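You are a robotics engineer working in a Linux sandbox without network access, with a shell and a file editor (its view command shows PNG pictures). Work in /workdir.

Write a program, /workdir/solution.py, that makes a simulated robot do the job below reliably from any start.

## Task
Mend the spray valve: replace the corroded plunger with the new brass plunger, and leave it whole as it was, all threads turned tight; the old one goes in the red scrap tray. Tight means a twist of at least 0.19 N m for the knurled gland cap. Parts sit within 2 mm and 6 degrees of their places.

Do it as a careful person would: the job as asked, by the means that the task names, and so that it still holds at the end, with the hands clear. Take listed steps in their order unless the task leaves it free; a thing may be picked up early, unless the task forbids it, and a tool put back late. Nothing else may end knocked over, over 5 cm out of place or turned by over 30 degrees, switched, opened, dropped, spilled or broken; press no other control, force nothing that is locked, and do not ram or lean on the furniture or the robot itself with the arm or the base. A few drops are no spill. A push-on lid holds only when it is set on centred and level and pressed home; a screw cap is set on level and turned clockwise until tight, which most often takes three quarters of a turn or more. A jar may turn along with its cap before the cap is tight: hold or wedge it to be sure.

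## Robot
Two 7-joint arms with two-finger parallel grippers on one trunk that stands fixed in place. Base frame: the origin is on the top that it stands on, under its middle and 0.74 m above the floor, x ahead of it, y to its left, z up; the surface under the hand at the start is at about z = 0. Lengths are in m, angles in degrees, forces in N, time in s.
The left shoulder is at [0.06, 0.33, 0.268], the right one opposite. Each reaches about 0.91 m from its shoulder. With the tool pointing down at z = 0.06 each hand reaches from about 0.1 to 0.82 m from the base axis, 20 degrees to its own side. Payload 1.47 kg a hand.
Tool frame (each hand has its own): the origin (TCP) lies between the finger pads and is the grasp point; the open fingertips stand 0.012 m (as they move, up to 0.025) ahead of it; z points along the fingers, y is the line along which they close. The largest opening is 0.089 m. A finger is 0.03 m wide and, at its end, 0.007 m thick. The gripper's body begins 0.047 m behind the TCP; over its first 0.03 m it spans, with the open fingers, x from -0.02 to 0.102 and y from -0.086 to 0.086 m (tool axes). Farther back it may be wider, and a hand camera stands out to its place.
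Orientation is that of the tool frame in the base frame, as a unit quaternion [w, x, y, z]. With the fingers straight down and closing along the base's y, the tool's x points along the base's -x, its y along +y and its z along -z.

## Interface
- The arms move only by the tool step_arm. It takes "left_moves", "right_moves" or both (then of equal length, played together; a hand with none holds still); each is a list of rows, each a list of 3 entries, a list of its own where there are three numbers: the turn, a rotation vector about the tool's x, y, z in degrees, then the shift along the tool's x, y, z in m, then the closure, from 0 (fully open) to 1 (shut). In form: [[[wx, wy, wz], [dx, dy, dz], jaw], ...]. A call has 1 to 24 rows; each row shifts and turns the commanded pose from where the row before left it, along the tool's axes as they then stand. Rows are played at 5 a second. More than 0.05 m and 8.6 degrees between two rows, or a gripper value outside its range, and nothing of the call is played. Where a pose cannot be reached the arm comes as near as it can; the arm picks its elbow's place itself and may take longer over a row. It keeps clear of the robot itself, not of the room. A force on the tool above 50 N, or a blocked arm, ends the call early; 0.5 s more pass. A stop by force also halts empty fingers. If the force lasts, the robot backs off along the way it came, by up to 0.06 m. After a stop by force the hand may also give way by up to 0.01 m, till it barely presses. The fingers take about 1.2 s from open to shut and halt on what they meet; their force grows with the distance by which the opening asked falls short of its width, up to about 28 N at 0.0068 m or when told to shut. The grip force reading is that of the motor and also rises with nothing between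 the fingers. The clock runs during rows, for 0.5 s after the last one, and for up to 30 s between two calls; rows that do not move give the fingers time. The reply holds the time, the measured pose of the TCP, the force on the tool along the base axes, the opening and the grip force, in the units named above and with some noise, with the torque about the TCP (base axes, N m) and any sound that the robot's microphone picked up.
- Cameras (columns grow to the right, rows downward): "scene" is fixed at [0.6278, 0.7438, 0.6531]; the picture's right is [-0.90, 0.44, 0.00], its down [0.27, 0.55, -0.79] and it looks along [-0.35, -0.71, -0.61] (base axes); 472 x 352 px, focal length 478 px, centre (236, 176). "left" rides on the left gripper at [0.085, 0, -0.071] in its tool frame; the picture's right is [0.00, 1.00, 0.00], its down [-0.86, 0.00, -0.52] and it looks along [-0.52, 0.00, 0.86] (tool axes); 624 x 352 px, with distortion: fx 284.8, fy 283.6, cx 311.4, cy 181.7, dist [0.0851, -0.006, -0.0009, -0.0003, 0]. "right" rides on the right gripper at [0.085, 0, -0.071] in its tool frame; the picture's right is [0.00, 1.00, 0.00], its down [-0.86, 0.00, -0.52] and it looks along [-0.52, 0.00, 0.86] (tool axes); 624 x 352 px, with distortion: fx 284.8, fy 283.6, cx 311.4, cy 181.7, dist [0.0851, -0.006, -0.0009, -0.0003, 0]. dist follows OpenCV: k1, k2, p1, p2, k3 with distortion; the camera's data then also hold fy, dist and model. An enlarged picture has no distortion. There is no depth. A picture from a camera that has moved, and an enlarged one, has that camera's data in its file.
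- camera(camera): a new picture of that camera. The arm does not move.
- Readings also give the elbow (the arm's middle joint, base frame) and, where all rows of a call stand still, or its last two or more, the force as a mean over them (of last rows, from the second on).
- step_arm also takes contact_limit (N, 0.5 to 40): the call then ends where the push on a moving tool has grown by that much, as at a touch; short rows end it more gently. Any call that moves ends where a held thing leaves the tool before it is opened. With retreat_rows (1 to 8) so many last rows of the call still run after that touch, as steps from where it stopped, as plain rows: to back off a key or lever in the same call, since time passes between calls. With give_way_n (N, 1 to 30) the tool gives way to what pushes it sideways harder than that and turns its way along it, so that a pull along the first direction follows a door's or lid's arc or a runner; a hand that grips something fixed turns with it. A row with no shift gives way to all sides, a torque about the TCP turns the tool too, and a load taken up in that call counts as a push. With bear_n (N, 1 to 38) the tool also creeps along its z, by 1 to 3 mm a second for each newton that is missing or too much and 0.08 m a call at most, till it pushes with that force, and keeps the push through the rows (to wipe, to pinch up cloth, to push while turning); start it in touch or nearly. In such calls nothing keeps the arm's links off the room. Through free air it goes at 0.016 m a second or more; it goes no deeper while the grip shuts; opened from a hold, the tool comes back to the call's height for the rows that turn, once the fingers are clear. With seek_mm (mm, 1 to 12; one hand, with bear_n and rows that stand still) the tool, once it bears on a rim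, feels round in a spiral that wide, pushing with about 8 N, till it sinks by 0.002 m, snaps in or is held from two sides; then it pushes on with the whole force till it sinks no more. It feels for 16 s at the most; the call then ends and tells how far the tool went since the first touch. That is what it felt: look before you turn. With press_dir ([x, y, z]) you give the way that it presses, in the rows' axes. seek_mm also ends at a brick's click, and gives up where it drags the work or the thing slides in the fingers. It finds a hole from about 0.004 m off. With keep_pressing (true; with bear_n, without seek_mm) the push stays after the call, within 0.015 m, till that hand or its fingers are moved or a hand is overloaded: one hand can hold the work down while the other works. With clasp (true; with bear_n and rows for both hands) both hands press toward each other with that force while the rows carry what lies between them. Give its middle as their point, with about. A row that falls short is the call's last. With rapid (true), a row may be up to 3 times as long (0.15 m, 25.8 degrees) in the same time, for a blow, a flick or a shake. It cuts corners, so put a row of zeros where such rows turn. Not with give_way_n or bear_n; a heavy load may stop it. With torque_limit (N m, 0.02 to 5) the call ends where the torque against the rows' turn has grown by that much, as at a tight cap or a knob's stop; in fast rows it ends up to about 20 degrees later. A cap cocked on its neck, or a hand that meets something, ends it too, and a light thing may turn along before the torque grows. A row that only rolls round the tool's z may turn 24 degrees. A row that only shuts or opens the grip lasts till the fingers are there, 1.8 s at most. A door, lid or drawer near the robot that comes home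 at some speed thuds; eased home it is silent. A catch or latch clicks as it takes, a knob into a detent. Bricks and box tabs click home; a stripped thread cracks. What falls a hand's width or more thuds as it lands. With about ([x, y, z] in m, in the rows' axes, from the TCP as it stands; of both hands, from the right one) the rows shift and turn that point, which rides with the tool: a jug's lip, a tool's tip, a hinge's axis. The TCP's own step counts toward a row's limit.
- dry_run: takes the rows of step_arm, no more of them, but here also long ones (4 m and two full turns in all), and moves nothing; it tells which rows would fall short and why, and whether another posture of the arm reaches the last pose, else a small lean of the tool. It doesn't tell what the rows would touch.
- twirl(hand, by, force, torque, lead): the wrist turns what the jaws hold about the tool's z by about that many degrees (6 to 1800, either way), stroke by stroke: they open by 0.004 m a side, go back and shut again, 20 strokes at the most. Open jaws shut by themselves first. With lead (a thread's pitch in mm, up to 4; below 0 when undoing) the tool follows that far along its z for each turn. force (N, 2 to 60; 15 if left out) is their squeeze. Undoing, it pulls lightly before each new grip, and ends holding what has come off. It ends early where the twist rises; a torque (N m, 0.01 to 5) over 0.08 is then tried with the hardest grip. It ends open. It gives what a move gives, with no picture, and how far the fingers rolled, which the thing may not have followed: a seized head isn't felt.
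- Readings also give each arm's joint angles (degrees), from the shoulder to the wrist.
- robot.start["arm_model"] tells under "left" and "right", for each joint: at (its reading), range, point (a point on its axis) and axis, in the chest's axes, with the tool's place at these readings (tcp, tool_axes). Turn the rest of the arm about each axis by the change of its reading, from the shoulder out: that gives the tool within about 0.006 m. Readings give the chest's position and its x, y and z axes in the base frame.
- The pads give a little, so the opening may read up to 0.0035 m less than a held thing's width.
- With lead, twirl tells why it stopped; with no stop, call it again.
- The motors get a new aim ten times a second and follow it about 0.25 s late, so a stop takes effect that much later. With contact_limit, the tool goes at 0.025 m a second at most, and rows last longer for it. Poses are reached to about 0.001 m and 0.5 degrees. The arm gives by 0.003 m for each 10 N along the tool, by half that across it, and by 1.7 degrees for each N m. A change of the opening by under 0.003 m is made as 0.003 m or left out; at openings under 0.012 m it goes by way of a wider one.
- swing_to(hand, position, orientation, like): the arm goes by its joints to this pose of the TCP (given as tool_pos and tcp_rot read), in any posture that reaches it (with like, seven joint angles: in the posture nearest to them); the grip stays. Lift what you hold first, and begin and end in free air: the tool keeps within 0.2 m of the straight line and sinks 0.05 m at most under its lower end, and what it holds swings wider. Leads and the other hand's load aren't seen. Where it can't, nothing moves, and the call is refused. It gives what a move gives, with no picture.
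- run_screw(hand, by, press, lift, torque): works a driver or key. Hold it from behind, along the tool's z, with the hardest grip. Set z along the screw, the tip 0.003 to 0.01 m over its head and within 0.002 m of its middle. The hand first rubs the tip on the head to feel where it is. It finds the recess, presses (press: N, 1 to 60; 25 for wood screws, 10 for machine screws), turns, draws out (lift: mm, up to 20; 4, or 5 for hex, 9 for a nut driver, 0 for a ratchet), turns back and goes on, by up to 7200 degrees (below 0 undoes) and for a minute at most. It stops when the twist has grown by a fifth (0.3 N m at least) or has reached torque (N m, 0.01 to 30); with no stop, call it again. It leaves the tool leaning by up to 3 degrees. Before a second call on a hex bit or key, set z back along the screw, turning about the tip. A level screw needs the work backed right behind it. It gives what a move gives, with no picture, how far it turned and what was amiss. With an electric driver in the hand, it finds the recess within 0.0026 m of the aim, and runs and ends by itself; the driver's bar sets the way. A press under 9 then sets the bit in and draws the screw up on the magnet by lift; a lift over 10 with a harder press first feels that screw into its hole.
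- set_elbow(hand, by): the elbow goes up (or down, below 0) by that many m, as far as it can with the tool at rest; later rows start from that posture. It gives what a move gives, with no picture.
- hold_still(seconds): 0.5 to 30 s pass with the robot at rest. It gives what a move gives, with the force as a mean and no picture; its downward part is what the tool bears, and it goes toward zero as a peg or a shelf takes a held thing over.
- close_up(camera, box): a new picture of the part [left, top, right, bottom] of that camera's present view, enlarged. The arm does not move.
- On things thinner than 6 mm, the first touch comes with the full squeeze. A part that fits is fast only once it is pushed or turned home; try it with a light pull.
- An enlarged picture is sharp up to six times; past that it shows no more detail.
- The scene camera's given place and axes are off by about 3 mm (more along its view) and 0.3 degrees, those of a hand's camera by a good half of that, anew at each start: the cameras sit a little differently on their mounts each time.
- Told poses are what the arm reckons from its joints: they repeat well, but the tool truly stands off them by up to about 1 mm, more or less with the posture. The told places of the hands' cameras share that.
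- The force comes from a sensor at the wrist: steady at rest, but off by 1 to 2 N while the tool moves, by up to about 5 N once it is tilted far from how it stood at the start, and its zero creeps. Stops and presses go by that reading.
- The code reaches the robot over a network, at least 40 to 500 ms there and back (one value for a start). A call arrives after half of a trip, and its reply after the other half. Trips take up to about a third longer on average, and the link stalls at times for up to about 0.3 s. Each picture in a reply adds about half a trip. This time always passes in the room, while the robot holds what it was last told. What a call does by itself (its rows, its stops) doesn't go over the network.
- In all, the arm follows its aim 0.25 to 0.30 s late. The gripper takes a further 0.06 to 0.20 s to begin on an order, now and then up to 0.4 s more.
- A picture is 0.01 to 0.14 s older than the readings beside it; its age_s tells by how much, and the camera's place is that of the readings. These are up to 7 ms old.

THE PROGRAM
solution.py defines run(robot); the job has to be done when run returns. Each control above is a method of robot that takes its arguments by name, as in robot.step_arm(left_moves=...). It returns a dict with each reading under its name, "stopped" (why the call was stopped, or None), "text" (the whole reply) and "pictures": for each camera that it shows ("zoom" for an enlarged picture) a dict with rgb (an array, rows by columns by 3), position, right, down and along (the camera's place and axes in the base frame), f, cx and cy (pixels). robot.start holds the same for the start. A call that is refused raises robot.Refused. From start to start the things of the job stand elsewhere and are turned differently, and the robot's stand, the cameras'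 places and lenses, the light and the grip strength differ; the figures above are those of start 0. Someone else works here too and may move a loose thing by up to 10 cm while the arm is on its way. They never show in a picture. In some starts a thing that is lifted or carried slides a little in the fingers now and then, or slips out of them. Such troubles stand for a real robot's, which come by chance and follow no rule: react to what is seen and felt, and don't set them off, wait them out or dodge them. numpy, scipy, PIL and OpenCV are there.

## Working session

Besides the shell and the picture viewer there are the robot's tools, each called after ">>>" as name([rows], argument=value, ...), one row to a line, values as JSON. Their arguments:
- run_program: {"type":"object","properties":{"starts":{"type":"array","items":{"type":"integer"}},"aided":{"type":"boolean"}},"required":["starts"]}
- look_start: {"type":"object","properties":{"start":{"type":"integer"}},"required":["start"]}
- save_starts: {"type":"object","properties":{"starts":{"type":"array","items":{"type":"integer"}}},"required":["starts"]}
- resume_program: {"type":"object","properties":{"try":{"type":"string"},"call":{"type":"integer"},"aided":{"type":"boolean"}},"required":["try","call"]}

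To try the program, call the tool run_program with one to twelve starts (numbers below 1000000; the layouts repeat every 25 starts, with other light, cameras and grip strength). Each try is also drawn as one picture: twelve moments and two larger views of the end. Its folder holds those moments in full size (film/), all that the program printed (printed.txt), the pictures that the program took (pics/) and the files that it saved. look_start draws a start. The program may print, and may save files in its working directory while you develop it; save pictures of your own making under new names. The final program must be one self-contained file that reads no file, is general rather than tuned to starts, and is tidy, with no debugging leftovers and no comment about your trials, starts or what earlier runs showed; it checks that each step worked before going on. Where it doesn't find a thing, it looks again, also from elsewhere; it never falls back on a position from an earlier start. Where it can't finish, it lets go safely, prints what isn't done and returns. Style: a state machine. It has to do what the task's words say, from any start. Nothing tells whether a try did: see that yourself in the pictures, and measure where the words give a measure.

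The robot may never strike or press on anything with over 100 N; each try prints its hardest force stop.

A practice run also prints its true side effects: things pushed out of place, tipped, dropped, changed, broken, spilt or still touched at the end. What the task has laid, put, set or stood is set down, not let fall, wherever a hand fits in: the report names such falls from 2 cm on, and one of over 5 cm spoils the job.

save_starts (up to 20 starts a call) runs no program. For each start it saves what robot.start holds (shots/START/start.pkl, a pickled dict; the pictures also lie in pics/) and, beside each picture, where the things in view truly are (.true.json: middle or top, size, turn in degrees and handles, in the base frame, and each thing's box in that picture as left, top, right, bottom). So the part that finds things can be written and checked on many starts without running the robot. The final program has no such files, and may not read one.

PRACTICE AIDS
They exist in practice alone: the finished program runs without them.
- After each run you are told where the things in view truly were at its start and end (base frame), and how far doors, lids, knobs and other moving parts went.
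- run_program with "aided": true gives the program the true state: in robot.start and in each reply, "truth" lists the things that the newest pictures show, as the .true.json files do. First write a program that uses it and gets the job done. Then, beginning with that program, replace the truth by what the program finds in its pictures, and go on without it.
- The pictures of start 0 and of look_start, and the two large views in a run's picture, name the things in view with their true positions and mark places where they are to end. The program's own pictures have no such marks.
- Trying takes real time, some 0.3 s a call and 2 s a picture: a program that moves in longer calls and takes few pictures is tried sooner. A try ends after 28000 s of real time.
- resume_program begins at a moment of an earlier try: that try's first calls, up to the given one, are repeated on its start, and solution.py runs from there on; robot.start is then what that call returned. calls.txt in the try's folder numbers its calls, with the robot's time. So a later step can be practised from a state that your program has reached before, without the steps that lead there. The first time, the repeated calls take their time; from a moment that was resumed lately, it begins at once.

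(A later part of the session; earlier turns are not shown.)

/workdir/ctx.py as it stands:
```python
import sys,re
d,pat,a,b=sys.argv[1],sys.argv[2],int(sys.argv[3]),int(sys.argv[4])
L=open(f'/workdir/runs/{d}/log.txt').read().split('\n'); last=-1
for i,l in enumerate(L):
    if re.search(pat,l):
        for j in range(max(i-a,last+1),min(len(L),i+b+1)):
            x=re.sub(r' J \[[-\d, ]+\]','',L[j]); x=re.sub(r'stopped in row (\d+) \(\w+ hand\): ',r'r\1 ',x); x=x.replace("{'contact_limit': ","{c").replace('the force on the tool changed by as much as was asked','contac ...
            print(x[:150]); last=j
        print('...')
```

```bash
cd /workdir && tail -25 runs/026_start77/log.txt | cut -c1-220; grep -c '^==' runs/026_start77/log.txt; grep '^!!' runs/026_start77/log.txt | cut -c1-150
```

```text
509 step_ l 1  t605.9/1196 [0.4706, 0.4231, 0.1158] F [-0.3, 0.0, 0.2] T 0.0 op 0.0143 0.0 J [13, 1, -26, 136, 0, 43, -93]  
510 step_ l 5  t608.3/1198 [0.4703, 0.4234, 0.1051] F [-0.5, 0.0, -0.4] T 0.01 op 0.0356 0.1 J [13, 2, -26, 137, 2, 41, -54]  
511 close_up left
  # measure blue push cap [-12.9  13.4   0. ] 0.0584
512 dry_run every row is in reach
513 dry_run every row is in reach
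514 dry_run every row is in reach
515 step_ l 1  t609.7/1200 [0.4703, 0.4228, 0.1156] F [0.0, -0.1, -0.2] T 0.01 op 0.0356 0.1 J [13, 0, -26, 137, 0, 43, -53]  
516 step_ l 6  t612.6/1202 [0.4703, 0.4229, 0.1155] F [-0.4, -0.4, 0.0] T 0.0 op 0.0888 0.1 J [12, 0, -24, 137, 0, 43, -115]  
517 close_up left
518 step_ l 1  t613.6/1204 [0.4703, 0.4229, 0.1155] F [-0.4, -0.4, 0.1] T 0.01 op 0.0888 0.0 J [12, 0, -24, 137, 0, 43, -115]  
519 step_ l 8  t615.8/1206 [0.4705, 0.4227, 0.1152] F [-0.2, -0.3, -0.1] T 0.01 op 0.0888 0.1 J [11, 1, -24, 137, 0, 43, 0]  
520 close_up left
521 step_ l 1  t616.9/1208 [0.4705, 0.4227, 0.1153] F [-0.1, -0.4, -0.2] T 0.01 op 0.0888 0.0 J [11, 1, -24, 137, 0, 43, 0]  
522 step_ l 8  t619.1/1209 [0.4704, 0.4232, 0.116] F [0.0, -0.5, -0.1] T 0.01 op 0.0888 0.1 J [10, 0, -23, 137, 0, 43, 115]  
523 close_up left
  # tint 0.0
  # cpu find_part 3.1
  # study blue push cap [0.4708 0.4227 0.013 ] tilt 0 0 0.0
!! pick_up: the blue push cap is not where it was
== give_up  4
524 step_ l 1  t623.2/1218 [0.4704, 0.4232, 0.116] F [0.0, -0.7, -0.1] T 0.01 op 0.0888 0.1 J [10, 0, -23, 137, 0, 43, 115]  
525 step_ l 4  t624.7/1220 [0.4703, 0.4228, 0.2504] F [-0.1, 0.2, -0.3] T 0.01 op 0.0888 0.0 J [9, -11, -20, 124, -4, 66, 119]  
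!! Not done: the blue push cap is not on the valve
  # total cpu 65.632827403 rss 264
73
!! INJECT blue push cap [0.4648, 0.4186, 0.0565]
!! set_down: the held thing left the tool
!! INJECT corroded plunger [0.1862, -0.0447, 0.0824]
!! set_down: the held thing left the tool
!! set_down: something is under the corroded plunger
!! set_down: something is under the corroded plunger
!! set_down: something is under the corroded plunger
!! set_down: something is under the corroded plunger
!! set_down: something is under the corroded plunger
!! set_down: something is under the corroded plunger
!! set_down: something is under the corroded plunger
!! set_down: something is under the corroded plunger
!! set_down: something is under the corroded plunger
!! set_down: something is under the corroded plunger
!! set_down: something is under the corroded plunger
!! set_down: something is under the corroded plunger
!! set_down: something is under the corroded plunger
!! set_down: something is under the corroded plunger
!! set_down: something is under the corroded plunger
!! set_down: something is under the corroded plunger
!! set_down: something is under the corroded plunger
!! pick_up: the fingers missed the blue push cap
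!! pick_up: the blue push cap is not where it was
!! Not done: the blue push cap is not on the valve
```

```bash
cd /workdir && sed -n 316,368p src/e_job.py; cat src/d_hand.py
```

```text
    def obstacles(self, but=None):
        """What stands on the table, as posts (x, y, radius, top)."""
        posts = [(*self.valve[:2], 0.02, stack_shape(self.stack, self.perch).height), (*self.valve[:2], 0.04, 0.035)]
        posts += [(*point[:2], 0.002, TRAY_RIM) for tray in self.trays.values() for point in tray.rim()]
        posts += [(*point[:2], part.shape.radius, point[2] + part.shape.radius)
                  for part, pose in self.loose.items() if part is not but for point in pose.along(part.shape)]
        return np.array(posts + (head_posts(self.plate) + leaflet_posts(self.leaflet) if self.plate else []))

    # ------------------------------------------------------------ looks

    def views_from(self, aims, look):
        views = []
        for aim in aims:
            self.travel(aim, width=None if self.held else FULL_OPENING)
            views.append(look())
        return views

    def calibrate(self, aims):
        """Sights the valve's cap from several sides, which tells both its axis and how the camera truly sits."""
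        hand, guess = self.hand, Pose(at_height(self.valve, CAP.seat))
        sightings, offsets = [], []
        for view in self.views_from(aims, lambda: hand.look_closely(guess.along(CAP.shape), 0.03)):
            pose = fit([view], CAP.shape, guess, 0.009)
            pose = fit([view], CAP.shape, pose, 0.003, shifts=(EAST, NORTH, unit(view.eye - pose.foot)))
            if pose.score < LIKELY:
                raise Hitch("the valve is not where it seemed to be")
            sightings.append(pose.foot - CAP.seat * UP)
            offsets.append(np.hstack([np.eye(3)[:, :2], -view.axes.T]))
        solution = np.linalg.lstsq(np.vstack(offsets), np.concatenate(sightings), rcond=None)[0]
        note("sight", solution, (np.vstack(offsets) @ solution - np.concatenate(sightings)) * 1000)
        self.valve, hand.mount = at_height(solution, 0), hand.mount + solution[2:]

    def look_over_bench(self):
        """Views of the whole bench, always from the same aims; they also tell where the larger things stand."""
        hand = self.hand
        if not self.lookouts:
            aims = hand.circle(at_height(self.valve, 0.34))
            tray = self.trays["yellow"].centre
            yaw = hand.azimuth(tray) + aims[-1].yaw - hand.azimuth(self.valve)
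            self.lookouts = aims + [Aim(at_height(tray + 0.04 * heading(yaw), 0.24), yaw)]
        views = self.views_from(self.lookouts, hand.look)
        self.plate = find_plate(views, self.valve)
        self.leaflet = self.leaflet or find_leaflet(views + [self.scene], self.valve, self.trays.values())
        note("bench", self.plate.yaw, self.leaflet.centre, self.leaflet.yaw, self.leaflet.score)
        for colour in self.trays:
            self.track_tray(colour, views)
        return views

    def track_tray(self, colour, views):
        """Tells whether the views show a tray in its place; if they show it elsewhere, it is followed."""
        old, new = self.trays[colour], find_tray(views, colour)
        moved = apart(new.centre, old.centre)
        note("tray", colour, new.centre, new.yaw, new.score)
# ---------------------------------------------------------------- the robot

FINGER_LEAD = 0.0254    # of the fingertips before the TCP, at small openings
FULL_OPENING = 0.089
FINGER_WIDTH = 0.03
SQUEEZE = 0.007
TWIST_LIMIT = 128       # of the wrist's roll, either side of its middle
REACH = (0.205, 0.69)


class Hitch(Exception):
    """A step did not go as it should."""


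@dataclass(frozen=True, eq=False)
class Aim:
    """A pose of the tool with its fingers closing on the level; yaw is the side on which the camera rides."""
    position: np.ndarray
    yaw: float
    pitch: float = 0.0

    @property
    def rotation(self):
        return turn(UP, self.yaw) @ np.diag([1.0, -1, -1]) @ turn(NORTH, self.pitch)

    def at(self, z):
        return Aim(at_height(self.position, z), self.yaw, self.pitch)

    def raised(self, by):
        return self.at(self.position[2] + by)

    def resembles(self, other):
        """Whether the fingers come to much the same places at both aims."""
        shift, turned = self.position - other.position, wrap(2 * (self.yaw - other.yaw)) / 2
        return apart(shift, (0, 0)) < 0.006 and abs(shift[2]) < 0.002 and abs(turned) < 35

    def towards(self, other, share):
        return Aim(*[a + (b - a) * share for a, b in zip((self.position, self.yaw, self.pitch),
                                                         (other.position, other.yaw, other.pitch))])


def tcp_over_tips(yaw, pitch):
    """The way to the TCP from the point under the middle of the fingertips that is level with their lowest corner."""
    cos, sin = heading(pitch)[:2]
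    return -FINGER_LEAD * sin * heading(yaw) + (FINGER_LEAD * cos + FINGER_WIDTH / 2 * abs(sin)) * UP


def hand_clearance(aims, opening, posts):
    """The room between the hand and some posts (x, y, radius, top), for each of the aims."""
    places, yaws, pitches = (np.array(values) for values in zip(*((aim.position, aim.yaw, aim.pitch) for aim in aims)))
    cos, sin = heading(pitches).T[:2, :, None]
    room = np.ones(len(aims))
    for xs, zs, side in (((-0.015, 0.015), (FINGER_LEAD, 0.016), opening / 2 + 0.007),      # fingertips
                         ((-0.015, 0.015), (0.016, -0.018), opening / 2 + 0.014),           # fingers
                         ((-0.015, 0.015), (-0.018, -0.085), 0.36 * opening + 0.056),       # their links
                         ((-0.037, 0.037), (-0.042, -0.190), 0.055),                        # body
                         ((-0.058, 0.000), (-0.078, -0.120), 0.022),                        # box on its back
                         ((0.000, 0.110), (-0.060, -0.125), 0.016),                         # camera
                         ((-0.085, 0.085), (-0.190, -0.280), 0.085),                        # wrist
                         ((-0.090, 0.090), (-0.280, -0.380), 0.090)):
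        x, z = grid(xs, zs).reshape(-1, 2).T
        ahead, low = x * cos + z * sin, places[:, 2:] + (x * sin - z * cos).min(axis=1, keepdims=True)
        tall = posts[posts[:, 3] > low.min()]
        along, across = (heading(yaws + angle)[:, :2] @ tall[:, :2].T
                         - (heading(yaws + angle) * places).sum(axis=1, keepdims=True) for angle in (0, 90))
        beyond = np.maximum(along - ahead.max(axis=1, keepdims=True), ahead.min(axis=1, keepdims=True) - along)
        gap = np.hypot(np.maximum(beyond, 0), np.maximum(np.abs(across) - side, 0)) - tall[:, 2]
        room = np.minimum(room, np.where(tall[:, 3] > low, gap, 1).min(axis=1))
    return room


class Arm:
    """The kinematics of one arm."""

    def __init__(self, start, side):
        model = start["arm_model"][side]
        chest, axes = np.array(start["chest position"]), np.array(start["chest axes"])
        self.readings = np.array(model["at"])
        self.points, self.axes = chest + model["point"] @ axes, unit(model["axis"] @ axes)
        self.tcp, self.tool = chest + model["tcp"] @ axes, (model["tool_axes"] @ axes).T
        self.base = at_height(self.points[0], 0)

    def forward(self, angles):
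        rotation, shift, points, axes = np.eye(3), np.zeros(3), [], []
        for point, axis, angle in zip(self.points, self.axes, angles - self.readings):
            points.append(rotation @ point + shift)
            axes.append(rotation @ axis)
            joint = turn(axis, angle)
            shift, rotation = shift + rotation @ (point - joint @ point), rotation @ joint
        return rotation @ self.tcp + shift, rotation @ self.tool, np.array(points), np.array(axes)

    def upright_posture(self, aim):
        """Joint angles that reach an aim with the elbow straight over the line from the shoulder."""
        angles = np.array([bearing(aim.position - self.base) * self.axes[0, 2], 0, 0, 60, 0, 60, 0])
        _, rotation, _, axes = self.forward(angles)
        angles[6] = wrap(aim.yaw - bearing(rotation[:, 0])) * np.sign(axes[6, 2])
        free = [0, 1, 3, 4, 5, 6]
        for _ in range(25):
            position, rotation, points, axes = self.forward(angles)
            error = np.r_[aim.position - position, 0.3 * Rotation.from_matrix(aim.rotation @ rotation.T).as_rotvec()]
            jacobian = np.vstack([np.cross(axes, position - points).T, 0.3 * axes.T])[:, free]
            change = np.degrees(np.linalg.solve(jacobian.T @ jacobian + 1e-4 * np.eye(6), jacobian.T @ error))
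            angles[free] += change / max(1, np.abs(change).max() / 20)
        return wrap(angles)


class Hand:
    """One hand with its camera. It keeps track of the pose that it was last told."""

    def __init__(self, robot, side):
        self.robot, self.side, self.reading = robot, side, robot.start
        self.arm = Arm(robot.start, side)
        self.width = FULL_OPENING
        self.aim = self.aim_at(self.position, bearing(self.rotation[:, 0]))
        self.told = self.position, self.rotation
        self.height_unsure, self.adrift = False, True
        self.first_picture = robot.start["pictures"][side]
        self.first_pose = self.position, self.rotation
        self.gains = white_balance([self.first_picture])
        camera = View(self.first_picture)
        self.mount = camera.axes @ (camera.eye - self.position)

    def read(self, name):
        return np.array(self.reading[f"{self.side}_{name}"], float)

    @property
    def position(self):
        return self.read("tool_pos")

    @property
    def rotation(self):
        return Rotation.from_quat(np.roll(self.read("tcp_rot"), -1)).as_matrix()

    def azimuth(self, point):
        return bearing(point - self.arm.base)

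    def aim_at(self, position, yaw, pitch=0.0):
        """An aim whose yaw is counted from the wrist's middle, so that no move rolls through its end stop."""
        return Aim(position, self.azimuth(position) + wrap(yaw - self.azimuth(position)), pitch)

    def aim_near(self, position):
        """An aim with the present yaw, as far as the wrist allows it."""
        azimuth = self.azimuth(position)
        return Aim(position, azimuth + np.clip(self.aim.yaw - azimuth, -TWIST_LIMIT, TWIST_LIMIT))

    def circle(self, position):
        """Three aims that put the camera on different sides of a position, the nearest first."""
        azimuth = self.azimuth(position)
        return [Aim(position, azimuth + twist * (1 if self.aim.yaw > azimuth else -1)) for twist in (115, 0, -115)]

    def reaches(self, points):
        distance = apart(points, self.arm.base)
        return (distance > REACH[0]) & (distance < REACH[1])

    def swing(self, aim, posture=None):
        posture = self.arm.upright_posture(aim) if posture is None else posture
        try:
            self.reading = self.robot.swing_to(
                hand=self.side, position=aim.position.tolist(),
                orientation=np.roll(Rotation.from_matrix(aim.rotation).as_quat(), 1).tolist(),
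                like=posture.tolist())
        except self.robot.Refused as refusal:
            raise Hitch(f"the arm finds no way: {refusal}") from refusal
        self.aim, self.told = aim, (aim.position, aim.rotation)
        self.height_unsure = self.adrift = False
        if self.reading["stopped"]:
            self.halted()
            raise Hitch(self.reading["stopped"])

    def park(self, twist=1):
        """Draws the hand up and in, along the way that its arm already points."""
        azimuth = self.azimuth(self.aim.position)
        twist *= np.clip(self.aim.yaw - azimuth, -TWIST_LIMIT, TWIST_LIMIT)
        self.swing(Aim(self.arm.base + 0.27 * heading(azimuth) + 0.61 * UP, azimuth + twist))

    def steady(self):
        """Raises an elbow that has swung aside, and tells the robot the aim anew where a stop has blurred it."""
        if abs(self.read("joint angles")[2]) > 50:
            self.reading, self.adrift = self.robot.set_elbow(hand=self.side, by=0.2), True
        if self.adrift:
            self.swing(self.aim, self.read("joint angles"))

    def halted(self):
        """Takes the measured pose for the told one, as the robot does after a stop."""
        rotation = self.rotation
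        yaw = bearing(rotation[:, 1]) + 90
        self.told, self.adrift = (self.position, rotation), True
        self.aim = Aim(self.position, self.aim.yaw + wrap(yaw - self.aim.yaw),
                       np.degrees(np.arctan2(rotation[2, 0], -rotation[2, 2])))

    def path(self, aims, step=0.04, roll=23.5):
        path, last = [], self.aim
        for aim in aims:
            shift = np.linalg.norm(aim.position - last.position)
            turned = np.hypot(aim.yaw - last.yaw, aim.pitch - last.pitch)
            rolls_only = apart(aim.position, last.position) < 1e-9 and shift < 0.003 and aim.pitch == last.pitch == 0
            count = int(np.ceil(max(shift / step, turned / (roll if rolls_only else 8), 1e-9)))
            path += [last.towards(aim, (i + 1) / count) for i in range(count)]
            last = aim
        return path

    def rows(self, path):
        rows, (position, rotation) = [], self.told
        for aim in path:
            rows.append([Rotation.from_matrix(rotation.T @ aim.rotation).as_rotvec(degrees=True).round(5).tolist(),
                         (rotation.T @ (aim.position - position)).round(7).tolist(),
                         float(np.clip(1 - self.width / FULL_OPENING, 0, 1))])
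            position, rotation = aim.position, aim.rotation
        return {f"{self.side}_moves": rows}

    def can_follow(self, aims):
        path = self.path(aims)
        sparse = path[::-int(np.ceil(len(path) / 24))][::-1]
        return "fall short" not in self.robot.dry_run(**self.rows(sparse))["text"]

    def send(self, path, **limits):
        self.reading = self.robot.step_arm(**self.rows(path), **limits)
        self.aim, self.told = path[-1], (path[-1].position, path[-1].rotation)

    def play(self, path, limits):
        """Plays one call's rows; tells whether one of the limits ended it."""
        start, position = self.aim, path[-1].position
        self.send(path, **limits)
        stopped, off = self.reading["stopped"], np.linalg.norm(self.position - position)
        if "contact_limit" in limits and ("as was asked" in stopped if stopped else 0.003 < off < 0.012):
            line = position - start.position
            self.aim = start.towards(path[-1], np.clip((self.position - start.position) @ line / (line @ line), 0, 1))
            self.told, self.height_unsure = (self.aim.position, self.aim.rotation), True
        elif stopped and "torque_limit" in limits and "torque" in stopped:
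            self.aim = min([start] + path, key=lambda aim: angle_between(aim.rotation[:, 0], self.rotation[:, 0]))
            self.halted()
        elif stopped or off > 0.006:
            self.aim = min([start] + path, key=lambda aim: angle_between(aim.rotation[:, 0], self.rotation[:, 0]))
            self.halted()
            raise Hitch(stopped or "the arm fell short of its aim")
        return bool(stopped)

    def move(self, *aims, width=None, step=0.04, roll=23.5, **limits):
        """Moves along straight lines through the aims; tells whether one of the limits ended the move."""
        if width is not None:
            self.width = width
        path = self.path(aims, step, roll)
        for i in range(0, len(path), 24):
            if self.play(path[i:i + 24], limits):
                return True
        if self.height_unsure and not limits and path[-1].position[2] > path[0].position[2]:
            self.aim, self.height_unsure = self.aim.at(self.position[2]), False
            self.told = self.aim.position, self.aim.rotation
        return False

    def seek(self, force):
        """Bears down and feels round for the opening that the held part has missed."""
        self.send([self.aim] * 2, bear_n=force, seek_mm=4)
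        self.halted()

    def grips(self, width):
        return abs(self.read("opening") - width) < 0.004 and self.read("gripper_force") > 5

    def set_opening(self, width):
        self.move(self.aim, width=width)

    def look(self):
        return View(self.robot.camera(camera=self.side)["pictures"][self.side], self.gains, self.position, self.mount)

    def look_closely(self, points, margin):
        """An enlarged view of the points and of a margin round them."""
        first_position, first_rotation = self.first_pose
        as_at_first = first_position + (points - self.position) @ self.rotation @ first_rotation.T
        camera = View(self.first_picture)
        pixels = camera.project(as_at_first[:, None] + margin * grid(*[(-0.7, 0.7)] * 3).reshape(-1, 3)).reshape(-1, 2)
        low = np.clip(pixels.min(axis=0), 0, camera.size - 60)
        high = np.clip(pixels.max(axis=0), low + 60, camera.size)
        reply = self.robot.close_up(camera=self.side, box=[int(value) for value in (*low, *high)])
        return View(reply["pictures"]["zoom"], self.gains, self.position, self.mount)
```

```bash
cd /workdir && python3 ctx.py 026_start77 'INJECT corroded' 12 75 | cut -c1-230
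```

```text
  # tray red [ 0.17  -0.027  0.004] 44.0 0.9163
186 close_up left
  # hold corroded plunger 0.7 [ 0.095  0.    53.4  ] 0.3947
187 dry_run every row is in reach
  # aim [ 0.1866 -0.0443  0.0574] -7 0.0 rank 1 room 0.0207 merit 0.0456
188 step_ l 1  t255.0/499 [0.1697, -0.0271, 0.1427] F [-0.1, 0.5, -0.4] T 0.01 op 0.0076 27.7  
189 set_e l 0 {'by': 0.2} t256.3/502 [0.1699, -0.027, 0.1429] F [0.0, 0.4, -0.3] T 0.0 op 0.0076 27.9  left hand out of reach, approached as far as th
      T corroded plunger [0.17, -0.027, 0.121] 0 -177.0
190 swing l 0  t257.2/504 [0.1699, -0.0271, 0.1431] F [0.0, 0.3, -0.3] T 0.0 op 0.0076 28.3  
191 step_ l 12  t260.5/511 [0.1863, -0.045, 0.0827] F [0.1, 0.2, 0.0] T 0.0 op 0.0173 0.0  
      T corroded plunger [0.186, -0.045, 0.035] 0 103.0
192 step_ l 1  t261.7/513 [0.1862, -0.0447, 0.0824] F [-0.1, 0.2, -0.1] T 0.0 op 0.0076 27.6  
!! INJECT corroded plunger [0.1862, -0.0447, 0.0824]
!! set_down: the held thing left the tool
== recover corroded plunger 0
193 dry_run every row is in reach
194 step_ l 2  t262.9/516 [0.1866, -0.0434, 0.143] F [0.0, 0.0, -0.6] T 0.0 op 0.0076 28.3  
      T corroded plunger [0.187, -0.044, 0.095] 0 103.0
195 swing l 0  t263.7/518 [0.1859, -0.0447, 0.1434] F [0.2, 0.0, -0.2] T 0.0 op 0.0076 27.8  
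      T corroded plunger [0.186, -0.045, 0.096] 0 103.0
== set_down corroded plunger 0
196 step_ l 1  t264.6/520 [0.186, -0.0446, 0.1433] F [0.1, 0.0, -0.1] T 0.0 op 0.0076 28.3  
197 step_ l 4  t266.0/523 [0.1704, -0.0272, 0.1433] F [0.0, 0.3, -0.3] T 0.0 op 0.0076 28.5  
      T corroded plunger [0.171, -0.027, 0.096] 0 103.0
198 camera left
  # tray red [ 0.171 -0.027  0.004] 46.0 0.8305
199 close_up left
  # hold corroded plunger 13.4 [ 0.095  0.    53.4  ] 0.2421
200 dry_run every row is in reach
  # aim [ 0.1882 -0.0437  0.0574] -7 0.0 rank 1 room 0.0221 merit 0.0456
201 step_ l 1  t268.3/531 [0.1704, -0.0272, 0.1432] F [0.1, -0.2, -0.1] T 0.0 op 0.0076 28.2  
202 step_ l 5  t269.9/534 [0.1875, -0.044, 0.0824] F [0.3, -0.1, 0.4] T 0.01 op 0.0076 28.1  
      T corroded plunger [0.188, -0.044, 0.035] 0 103.0
203 step_ l 1 {c4} t270.9/538 [0.1875, -0.044, 0.0825] F [0.0, -0.2, 0.6] T 0.01 op 0.0076 27.9 STOP r1 contact
      T corroded plunger [0.188, -0.044, 0.035] 1 103.0
!! set_down: something is under the corroded plunger
== recover corroded plunger 0
204 dry_run every row is in reach
205 step_ l 2  t272.1/540 [0.1877, -0.0429, 0.1433] F [0.0, -0.5, -0.3] T 0.01 op 0.0076 27.6  
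      T corroded plunger [0.188, -0.043, 0.096] 1 103.0
== set_down corroded plunger 0
206 step_ l 1  t272.9/542 [0.188, -0.0432, 0.1433] F [-0.3, -0.2, -0.1] T 0.01 op 0.0076 27.8  
207 step_ l 4  t274.4/545 [0.1718, -0.0271, 0.1433] F [-0.1, -0.2, -0.1] T 0.0 op 0.0076 28.0  
      T corroded plunger [0.172, -0.027, 0.096] 1 103.0
208 camera left
  # tray red [ 0.171 -0.027  0.004] 44.0 0.8298
209 close_up left
  # hold corroded plunger 13.4 [ 0.095  0.    53.4  ] 0.2362
210 dry_run every row is in reach
  # aim [ 0.1876 -0.0443  0.0574] -7 0.0 rank 1 room 0.0216 merit 0.0456
211 step_ l 1  t276.8/555 [0.1718, -0.0272, 0.1432] F [0.1, -0.1, -0.1] T 0.0 op 0.0076 27.7  
212 step_ l 5  t278.4/558 [0.1869, -0.0448, 0.0826] F [0.1, -0.2, -0.4] T 0.0 op 0.0076 27.9  
      T corroded plunger [0.187, -0.045, 0.035] 1 103.0
213 step_ l 1 {c4} t279.4/561 [0.187, -0.0449, 0.0825] F [0.6, 0.3, 0.8] T 0.01 op 0.0076 28.3 STOP r1 contact
      T corroded plunger [0.187, -0.044, 0.035] 2 103.0
!! set_down: something is under the corroded plunger
== recover corroded plunger 0
214 dry_run every row is in reach
215 step_ l 2  t280.5/564 [0.1872, -0.0439, 0.1429] F [0.2, -0.1, 0.0] T 0.0 op 0.0076 27.9  
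      T corroded plunger [0.187, -0.044, 0.095] 1 97.0
== set_down corroded plunger 0
216 step_ l 1  t281.4/567 [0.1875, -0.0442, 0.144] F [-0.4, -0.5, -0.4] T -0.01 op 0.0076 28.6  
      T corroded plunger [0.187, -0.044, 0.097] 1 97.0
217 step_ l 4  t282.8/572 [0.1716, -0.0272, 0.1439] F [-0.3, 0.2, -0.1] T 0.0 op 0.0076 27.7  
      T corroded plunger [0.171, -0.027, 0.096] 1 97.0
218 camera left
  # tray red [ 0.171 -0.03   0.004] 46.0 0.827
219 close_up left
  # hold corroded plunger 13.4 [ 0.095  0.    53.4  ] 0.2715
220 dry_run every row is in reach
  # aim [ 0.1882 -0.0467  0.0574] -7 0.0 rank 1 room 0.0225 merit 0.0456
221 step_ l 1  t285.1/584 [0.1717, -0.0272, 0.1439] F [-0.6, 0.2, -0.2] T 0.0 op 0.0076 27.7  
222 step_ l 5  t286.8/588 [0.1879, -0.0472, 0.0828] F [-0.3, -0.1, -0.3] T 0.01 op 0.0076 27.9  
      T corroded plunger [0.188, -0.047, 0.035] 1 97.0
223 step_ l 1 {c4} t287.8/592 [0.1881, -0.0474, 0.0824] F [-0.1, -0.3, 0.4] T 0.01 op 0.0076 28.6 STOP r1 contact
      T corroded plunger [0.188, -0.047, 0.035] 2 97.0
!! set_down: something is under the corroded plunger
== recover corroded plunger 0
224 dry_run every row is in reach
225 step_ l 2  t288.9/594 [0.1879, -0.0464, 0.1435] F [0.1, 0.5, -0.3] T -0.01 op 0.0076 27.6  
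      T corroded plunger [0.187, -0.046, 0.096] 2 97.0
== set_down corroded plunger 0
226 step_ l 1  t289.8/596 [0.1881, -0.0466, 0.1433] F [0.2, 0.0, -0.4] T -0.01 op 0.0076 28.2  
      T corroded plunger [0.188, -0.046, 0.096] 2 97.0
227 step_ l 4  t291.3/599 [0.1713, -0.0302, 0.1431] F [0.3, -0.3, -0.2] T 0.0 op 0.0076 27.8  
      T corroded plunger [0.171, -0.03, 0.096] 2 97.0
228 camera left
  # tray red [ 0.171 -0.027  0.004] 44.0 0.8295
...
```

```bash
cd /workdir && grep -nE '^==|^!!|# (study|aim|measure|grip|seated|valve)|T blue' runs/026_start81/log.txt | cut -c1-170 | awk -F: '$1>90' | sed -n '1,12p;130,330p'
```

```text
94:  # valve 4 0.0 [-0.2 -0.3  0. ] 0.4249
130:  # study blue push cap [0.4393 0.2959 0.015 ] tilt 0 0 0.7498
131:== unscrew  4
135:  # valve 4 0.0 [-0.2 -0.1  0. ] 0.4042
139:  # grip knurled gland cap 0.0359 21.9
166:== lift_off knurled gland cap 4
177:  # valve 3 0.0 [0.  1.3 0. ] 0.4852
178:== set_down knurled gland cap 3
191:  # aim [0.4727 0.4126 0.05  ] 91 -0.0 rank 1 room 0.0845 merit 0.0516
202:  # measure knurled gland cap [-0.3  1.  -0. ] 0.4739
203:== take_off  3
207:  # valve 3 0.0 [0.4 0.8 0. ] 0.4971
679:      T blue push cap [0.361, 0.157, 0.141] 180 55.0
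680:  # seated blue push cap [ 0.433  -0.7475 11.8   ]
681:!! put_on: the blue push cap does not go home
682:== recover blue push cap 4
686:      T blue push cap [0.358, 0.157, 0.156] 179 55.0
688:      T blue push cap [0.361, 0.157, 0.159] 180 55.0
689:== set_down blue push cap 4
692:      T blue push cap [0.484, 0.378, 0.099] 180 55.0
698:  # aim [0.4909 0.3645 0.0319] 101 0.0 rank 1 room 0.0713 merit 0.05
700:      T blue push cap [0.491, 0.365, 0.038] 180 58.0
702:      T blue push cap [0.49, 0.365, 0.017] 180 58.0
704:      T blue push cap [0.491, 0.365, 0.013] 180 58.0
708:  # measure blue push cap [0.  0.7 0. ] 0.7334
709:== pick_up  4
711:  # aim [0.491  0.3648 0.0315] 100 0.0 rank 1 room 0.0711 merit 0.11
714:  # measure blue push cap [ 0.2 -0.1  0. ] 0.7213
716:  # aim [0.4912 0.3647 0.0315] 100 0.0 rank 1 room 0.0711 merit 0.11
720:  # grip blue push cap 0.0218 16.6
722:      T blue push cap [0.491, 0.366, 0.033] 180 58.0
725:== put_on blue push cap 4
727:      T blue push cap [0.491, 0.366, 0.099] 180 58.0
729:      T blue push cap [0.36, 0.157, 0.16] 180 56.0
731:      T blue push cap [0.36, 0.157, 0.159] 180 56.0
732:  # valve 4 0.0 [0.1 0.5 0. ] 0.4884
737:      T blue push cap [0.36, 0.157, 0.151] 180 56.0
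739:      T blue push cap [0.361, 0.157, 0.141] 180 56.0
743:      T blue push cap [0.361, 0.156, 0.141] 179 55.0
744:  # seated blue push cap [ 0.4833 -0.7825 12.1   ]
745:!! put_on: the blue push cap does not go home
746:== recover blue push cap 4
751:      T blue push cap [0.359, 0.157, 0.156] 180 56.0
753:      T blue push cap [0.361, 0.156, 0.159] 180 55.0
754:== set_down blue push cap 4
757:      T blue push cap [0.48, 0.37, 0.098] 180 55.0
763:  # aim [0.4931 0.3655 0.0316] 101 0.0 rank 1 room 0.0709 merit 0.05
765:      T blue push cap [0.494, 0.367, 0.037] 180 58.0
767:      T blue push cap [0.493, 0.367, 0.016] 180 58.0
769:      T blue push cap [0.493, 0.367, 0.013] 180 58.0
773:  # measure blue push cap [ 0.5 -0.2  0. ] 0.7174
774:== pick_up  4
776:  # aim [0.4935 0.3659 0.0315] 100 0.0 rank 1 room 0.0714 merit 0.11
779:  # measure blue push cap [0.  0.1 0. ] 0.7214
781:  # aim [0.4935 0.366  0.0315] 100 0.0 rank 1 room 0.0714 merit 0.11
785:  # grip blue push cap 0.0218 16.5
787:      T blue push cap [0.493, 0.367, 0.033] 180 58.0
790:== put_on blue push cap 4
792:      T blue push cap [0.493, 0.367, 0.099] 180 56.0
794:      T blue push cap [0.36, 0.157, 0.159] 180 54.0
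796:      T blue push cap [0.361, 0.157, 0.159] 180 54.0
797:  # valve 4 0.0 [0.1 0.6 0. ] 0.4709
801:      T blue push cap [0.36, 0.157, 0.15] 180 54.0
803:      T blue push cap [0.361, 0.157, 0.141] 180 54.0
806:      T blue push cap [0.361, 0.156, 0.141] 180 53.0
807:  # seated blue push cap [ 0.3906 -0.9455 12.4   ]
808:!! put_on: the blue push cap does not go home
809:== recover blue push cap 4
813:      T blue push cap [0.359, 0.157, 0.156] 179 54.0
815:      T blue push cap [0.361, 0.156, 0.158] 180 54.0
816:== set_down blue push cap 4
819:      T blue push cap [0.482, 0.371, 0.097] 180 53.0
825:  # aim [0.4929 0.3662 0.0311] 101 0.0 rank 1 room 0.0715 merit 0.05
827:      T blue push cap [0.492, 0.366, 0.036] 180 56.0
829:      T blue push cap [0.492, 0.367, 0.016] 180 56.0
831:      T blue push cap [0.492, 0.367, 0.013] 180 56.0
835:  # measure blue push cap [-0.1 -0.4  0. ] 0.7206
836:== pick_up  4
838:  # aim [0.4929 0.3657 0.0315] 100 0.0 rank 1 room 0.0712 merit 0.11
841:  # measure blue push cap [ 0.  -0.1  0. ] 0.7137
843:  # aim [0.4929 0.3656 0.0315] 100 0.0 rank 1 room 0.0711 merit 0.11
847:  # grip blue push cap 0.0218 16.8
849:      T blue push cap [0.492, 0.366, 0.033] 180 56.0
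852:== put_on blue push cap 4
854:      T blue push cap [0.492, 0.367, 0.099] 180 56.0
856:      T blue push cap [0.36, 0.157, 0.158] 180 53.0
858:  # valve 4 0.0 [0.  0.6 0. ] 0.4658
862:      T blue push cap [0.36, 0.157, 0.151] 180 53.0
864:      T blue push cap [0.36, 0.157, 0.141] 180 53.0
867:      T blue push cap [0.36, 0.156, 0.141] 180 53.0
868:  # seated blue push cap [-0.2611 -1.2783 12.2   ]
869:!! put_on: the blue push cap does not go home
870:== recover blue push cap 4
874:      T blue push cap [0.359, 0.156, 0.156] 180 53.0
876:      T blue push cap [0.361, 0.156, 0.159] 179 53.0
877:== set_down blue push cap 4
879:      T blue push cap [0.36, 0.156, 0.159] 180 53.0
881:      T blue push cap [0.482, 0.372, 0.098] 180 53.0
887:  # aim [0.493  0.3659 0.0317] 101 0.0 rank 1 room 0.0712 merit 0.05
889:      T blue push cap [0.492, 0.367, 0.038] 180 56.0
891:      T blue push cap [0.492, 0.367, 0.016] 180 56.0
893:      T blue push cap [0.493, 0.367, 0.013] 180 56.0
897:  # measure blue push cap [ 0.6 -0.3  0. ] 0.7182
898:== pick_up  4
900:  # aim [0.4936 0.3658 0.0315] 100 0.0 rank 1 room 0.0712 merit 0.11
903:  # measure blue push cap [0. 0. 0.] 0.7146
905:  # aim [0.4936 0.3658 0.0315] 100 0.0 rank 1 room 0.0712 merit 0.11
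909:  # grip blue push cap 0.0218 16.4
911:      T blue push cap [0.493, 0.367, 0.033] 180 56.0
914:== put_on blue push cap 4
916:      T blue push cap [0.493, 0.367, 0.1] 180 56.0
918:      T blue push cap [0.36, 0.158, 0.159] 180 54.0
920:      T blue push cap [0.36, 0.157, 0.159] 180 54.0
921:  # valve 4 0.0 [0.4 0.7 0. ] 0.4781
925:      T blue push cap [0.36, 0.157, 0.151] 180 54.0
927:      T blue push cap [0.361, 0.157, 0.141] 180 54.0
930:      T blue push cap [0.361, 0.156, 0.141] 180 53.0
931:  # seated blue push cap [ 0.4478 -1.6414 11.8   ]
932:!! put_on: the blue push cap does not go home
933:== recover blue push cap 4
937:      T blue push cap [0.359, 0.157, 0.157] 180 54.0
939:      T blue push cap [0.361, 0.156, 0.159] 180 53.0
940:== set_down blue push cap 4
943:      T blue push cap [0.481, 0.373, 0.099] 180 53.0
949:  # aim [0.493  0.3659 0.0315] 101 0.0 rank 1 room 0.0713 merit 0.05
951:      T blue push cap [0.492, 0.367, 0.038] 180 57.0
953:      T blue push cap [0.492, 0.367, 0.017] 180 57.0
955:      T blue push cap [0.492, 0.367, 0.013] 180 57.0
959:  # measure blue push cap [0.  0.2 0. ] 0.716
960:== pick_up  4
962:  # aim [0.493  0.3663 0.0315] 100 0.0 rank 1 room 0.0715 merit 0.11
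965:  # measure blue push cap [0.1 0.2 0. ] 0.7174
967:  # aim [0.4931 0.3665 0.0315] 100 0.0 rank 1 room 0.0713 merit 0.11
971:  # grip blue push cap 0.0218 16.5
973:      T blue push cap [0.492, 0.367, 0.032] 180 57.0
975:      T blue push cap [0.493, 0.367, 0.033] 180 57.0
977:== put_on blue push cap 4
979:      T blue push cap [0.492, 0.367, 0.099] 180 57.0
981:      T blue push cap [0.36, 0.157, 0.159] 180 54.0
983:  # valve 4 0.0 [0.2 0.6 0. ] 0.4807
988:      T blue push cap [0.36, 0.157, 0.151] 180 54.0
990:      T blue push cap [0.36, 0.157, 0.141] 180 54.0
994:      T blue push cap [0.361, 0.157, 0.141] 180 54.0
995:  # seated blue push cap [ 0.1648 -0.5732 11.9   ]
996:!! put_on: the blue push cap does not go home
997:== recover blue push cap 4
1002:      T blue push cap [0.358, 0.158, 0.156] 179 55.0
1004:      T blue push cap [0.361, 0.157, 0.158] 180 54.0
1005:== set_down blue push cap 4
1008:      T blue push cap [0.482, 0.372, 0.098] 180 54.0
1014:  # aim [0.4928 0.3668 0.0317] 101 0.0 rank 1 room 0.071 merit 0.05
1016:      T blue push cap [0.493, 0.367, 0.038] 180 57.0
1018:      T blue push cap [0.492, 0.367, 0.016] 180 57.0
1020:      T blue push cap [0.492, 0.368, 0.013] 180 57.0
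1024:  # measure blue push cap [-0.1  0.9  0. ] 0.7206
1025:== pick_up  4
1027:  # aim [0.4929 0.367  0.0315] 100 0.0 rank 1 room 0.071 merit 0.11
1030:  # measure blue push cap [ 0.2 -0.2  0. ] 0.726
1032:  # aim [0.4931 0.3668 0.0315] 100 0.0 rank 1 room 0.071 merit 0.11
1036:      T blue push cap [0.493, 0.368, 0.013] 180 57.0
1037:  # grip blue push cap 0.0218 16.4
1039:      T blue push cap [0.492, 0.368, 0.033] 180 57.0
1042:== put_on blue push cap 4
1044:      T blue push cap [0.492, 0.368, 0.1] 180 57.0
1046:      T blue push cap [0.361, 0.157, 0.159] 180 55.0
1048:  # valve 4 0.0 [0.1 0.6 0. ] 0.4686
1052:      T blue push cap [0.36, 0.157, 0.152] 180 55.0
1054:      T blue push cap [0.361, 0.157, 0.141] 180 55.0
1057:  # seated blue push cap [ 0.5115 -0.0946 11.7   ]
1058:!! put_on: the blue push cap does not go home
1059:== recover blue push cap 4
1064:      T blue push cap [0.36, 0.158, 0.156] 180 55.0
1066:      T blue push cap [0.361, 0.157, 0.159] 180 55.0
1067:== set_down blue push cap 4
1070:      T blue push cap [0.482, 0.372, 0.099] 180 55.0
1076:  # aim [0.4929 0.3664 0.032 ] 101 0.0 rank 1 room 0.0713 merit 0.05
1078:      T blue push cap [0.492, 0.367, 0.038] 180 58.0
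1080:      T blue push cap [0.492, 0.367, 0.017] 180 58.0
1082:      T blue push cap [0.492, 0.366, 0.013] 180 58.0
1086:  # measure blue push cap [ 0.1 -0.6  0. ] 0.7228
1087:== pick_up  4
1089:  # aim [0.4931 0.3655 0.0315] 100 0.0 rank 1 room 0.0711 merit 0.11
1092:  # measure blue push cap [-0.1 -0.2  0. ] 0.7178
1094:  # aim [0.493  0.3653 0.0315] 100 0.0 rank 1 room 0.0709 merit 0.11
1098:  # grip blue push cap 0.0218 16.7
1100:      T blue push cap [0.492, 0.366, 0.032] 180 58.0
1102:      T blue push cap [0.492, 0.366, 0.033] 180 58.0
1104:== put_on blue push cap 4
1106:      T blue push cap [0.492, 0.367, 0.099] 180 58.0
1108:      T blue push cap [0.36, 0.157, 0.159] 180 56.0
1110:      T blue push cap [0.36, 0.157, 0.158] 180 56.0
1111:  # valve 4 0.0 [0.3 0.5 0. ] 0.4635
1115:      T blue push cap [0.36, 0.157, 0.151] 180 56.0
1117:      T blue push cap [0.361, 0.157, 0.141] 180 56.0
1120:      T blue push cap [0.361, 0.156, 0.141] 180 55.0
1121:  # seated blue push cap [ 0.418  -1.7292 11.9   ]
1122:!! put_on: the blue push cap does not go home
1123:== recover blue push cap 4
1127:      T blue push cap [0.359, 0.157, 0.156] 180 55.0
1129:      T blue push cap [0.361, 0.156, 0.159] 180 55.0
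1130:== set_down blue push cap 4
1133:      T blue push cap [0.481, 0.373, 0.098] 180 53.0
1139:  # aim [0.49   0.3657 0.0317] 101 0.0 rank 1 room 0.0711 merit 0.05
1141:      T blue push cap [0.489, 0.367, 0.038] 180 56.0
1143:      T blue push cap [0.488, 0.367, 0.016] 180 57.0
1145:      T blue push cap [0.489, 0.367, 0.013] 180 57.0
1149:  # measure blue push cap [0.1 0.4 0. ] 0.7163
1150:== pick_up  4
1152:  # aim [0.4901 0.3665 0.0315] 100 0.0 rank 1 room 0.0713 merit 0.11
1155:  # measure blue push cap [-0.2 -0.1  0. ] 0.7178
1157:  # aim [0.4899 0.3664 0.0315] 100 0.0 rank 1 room 0.0715 merit 0.11
1161:  # grip blue push cap 0.0218 16.8
1163:      T blue push cap [0.489, 0.368, 0.033] 180 57.0
```

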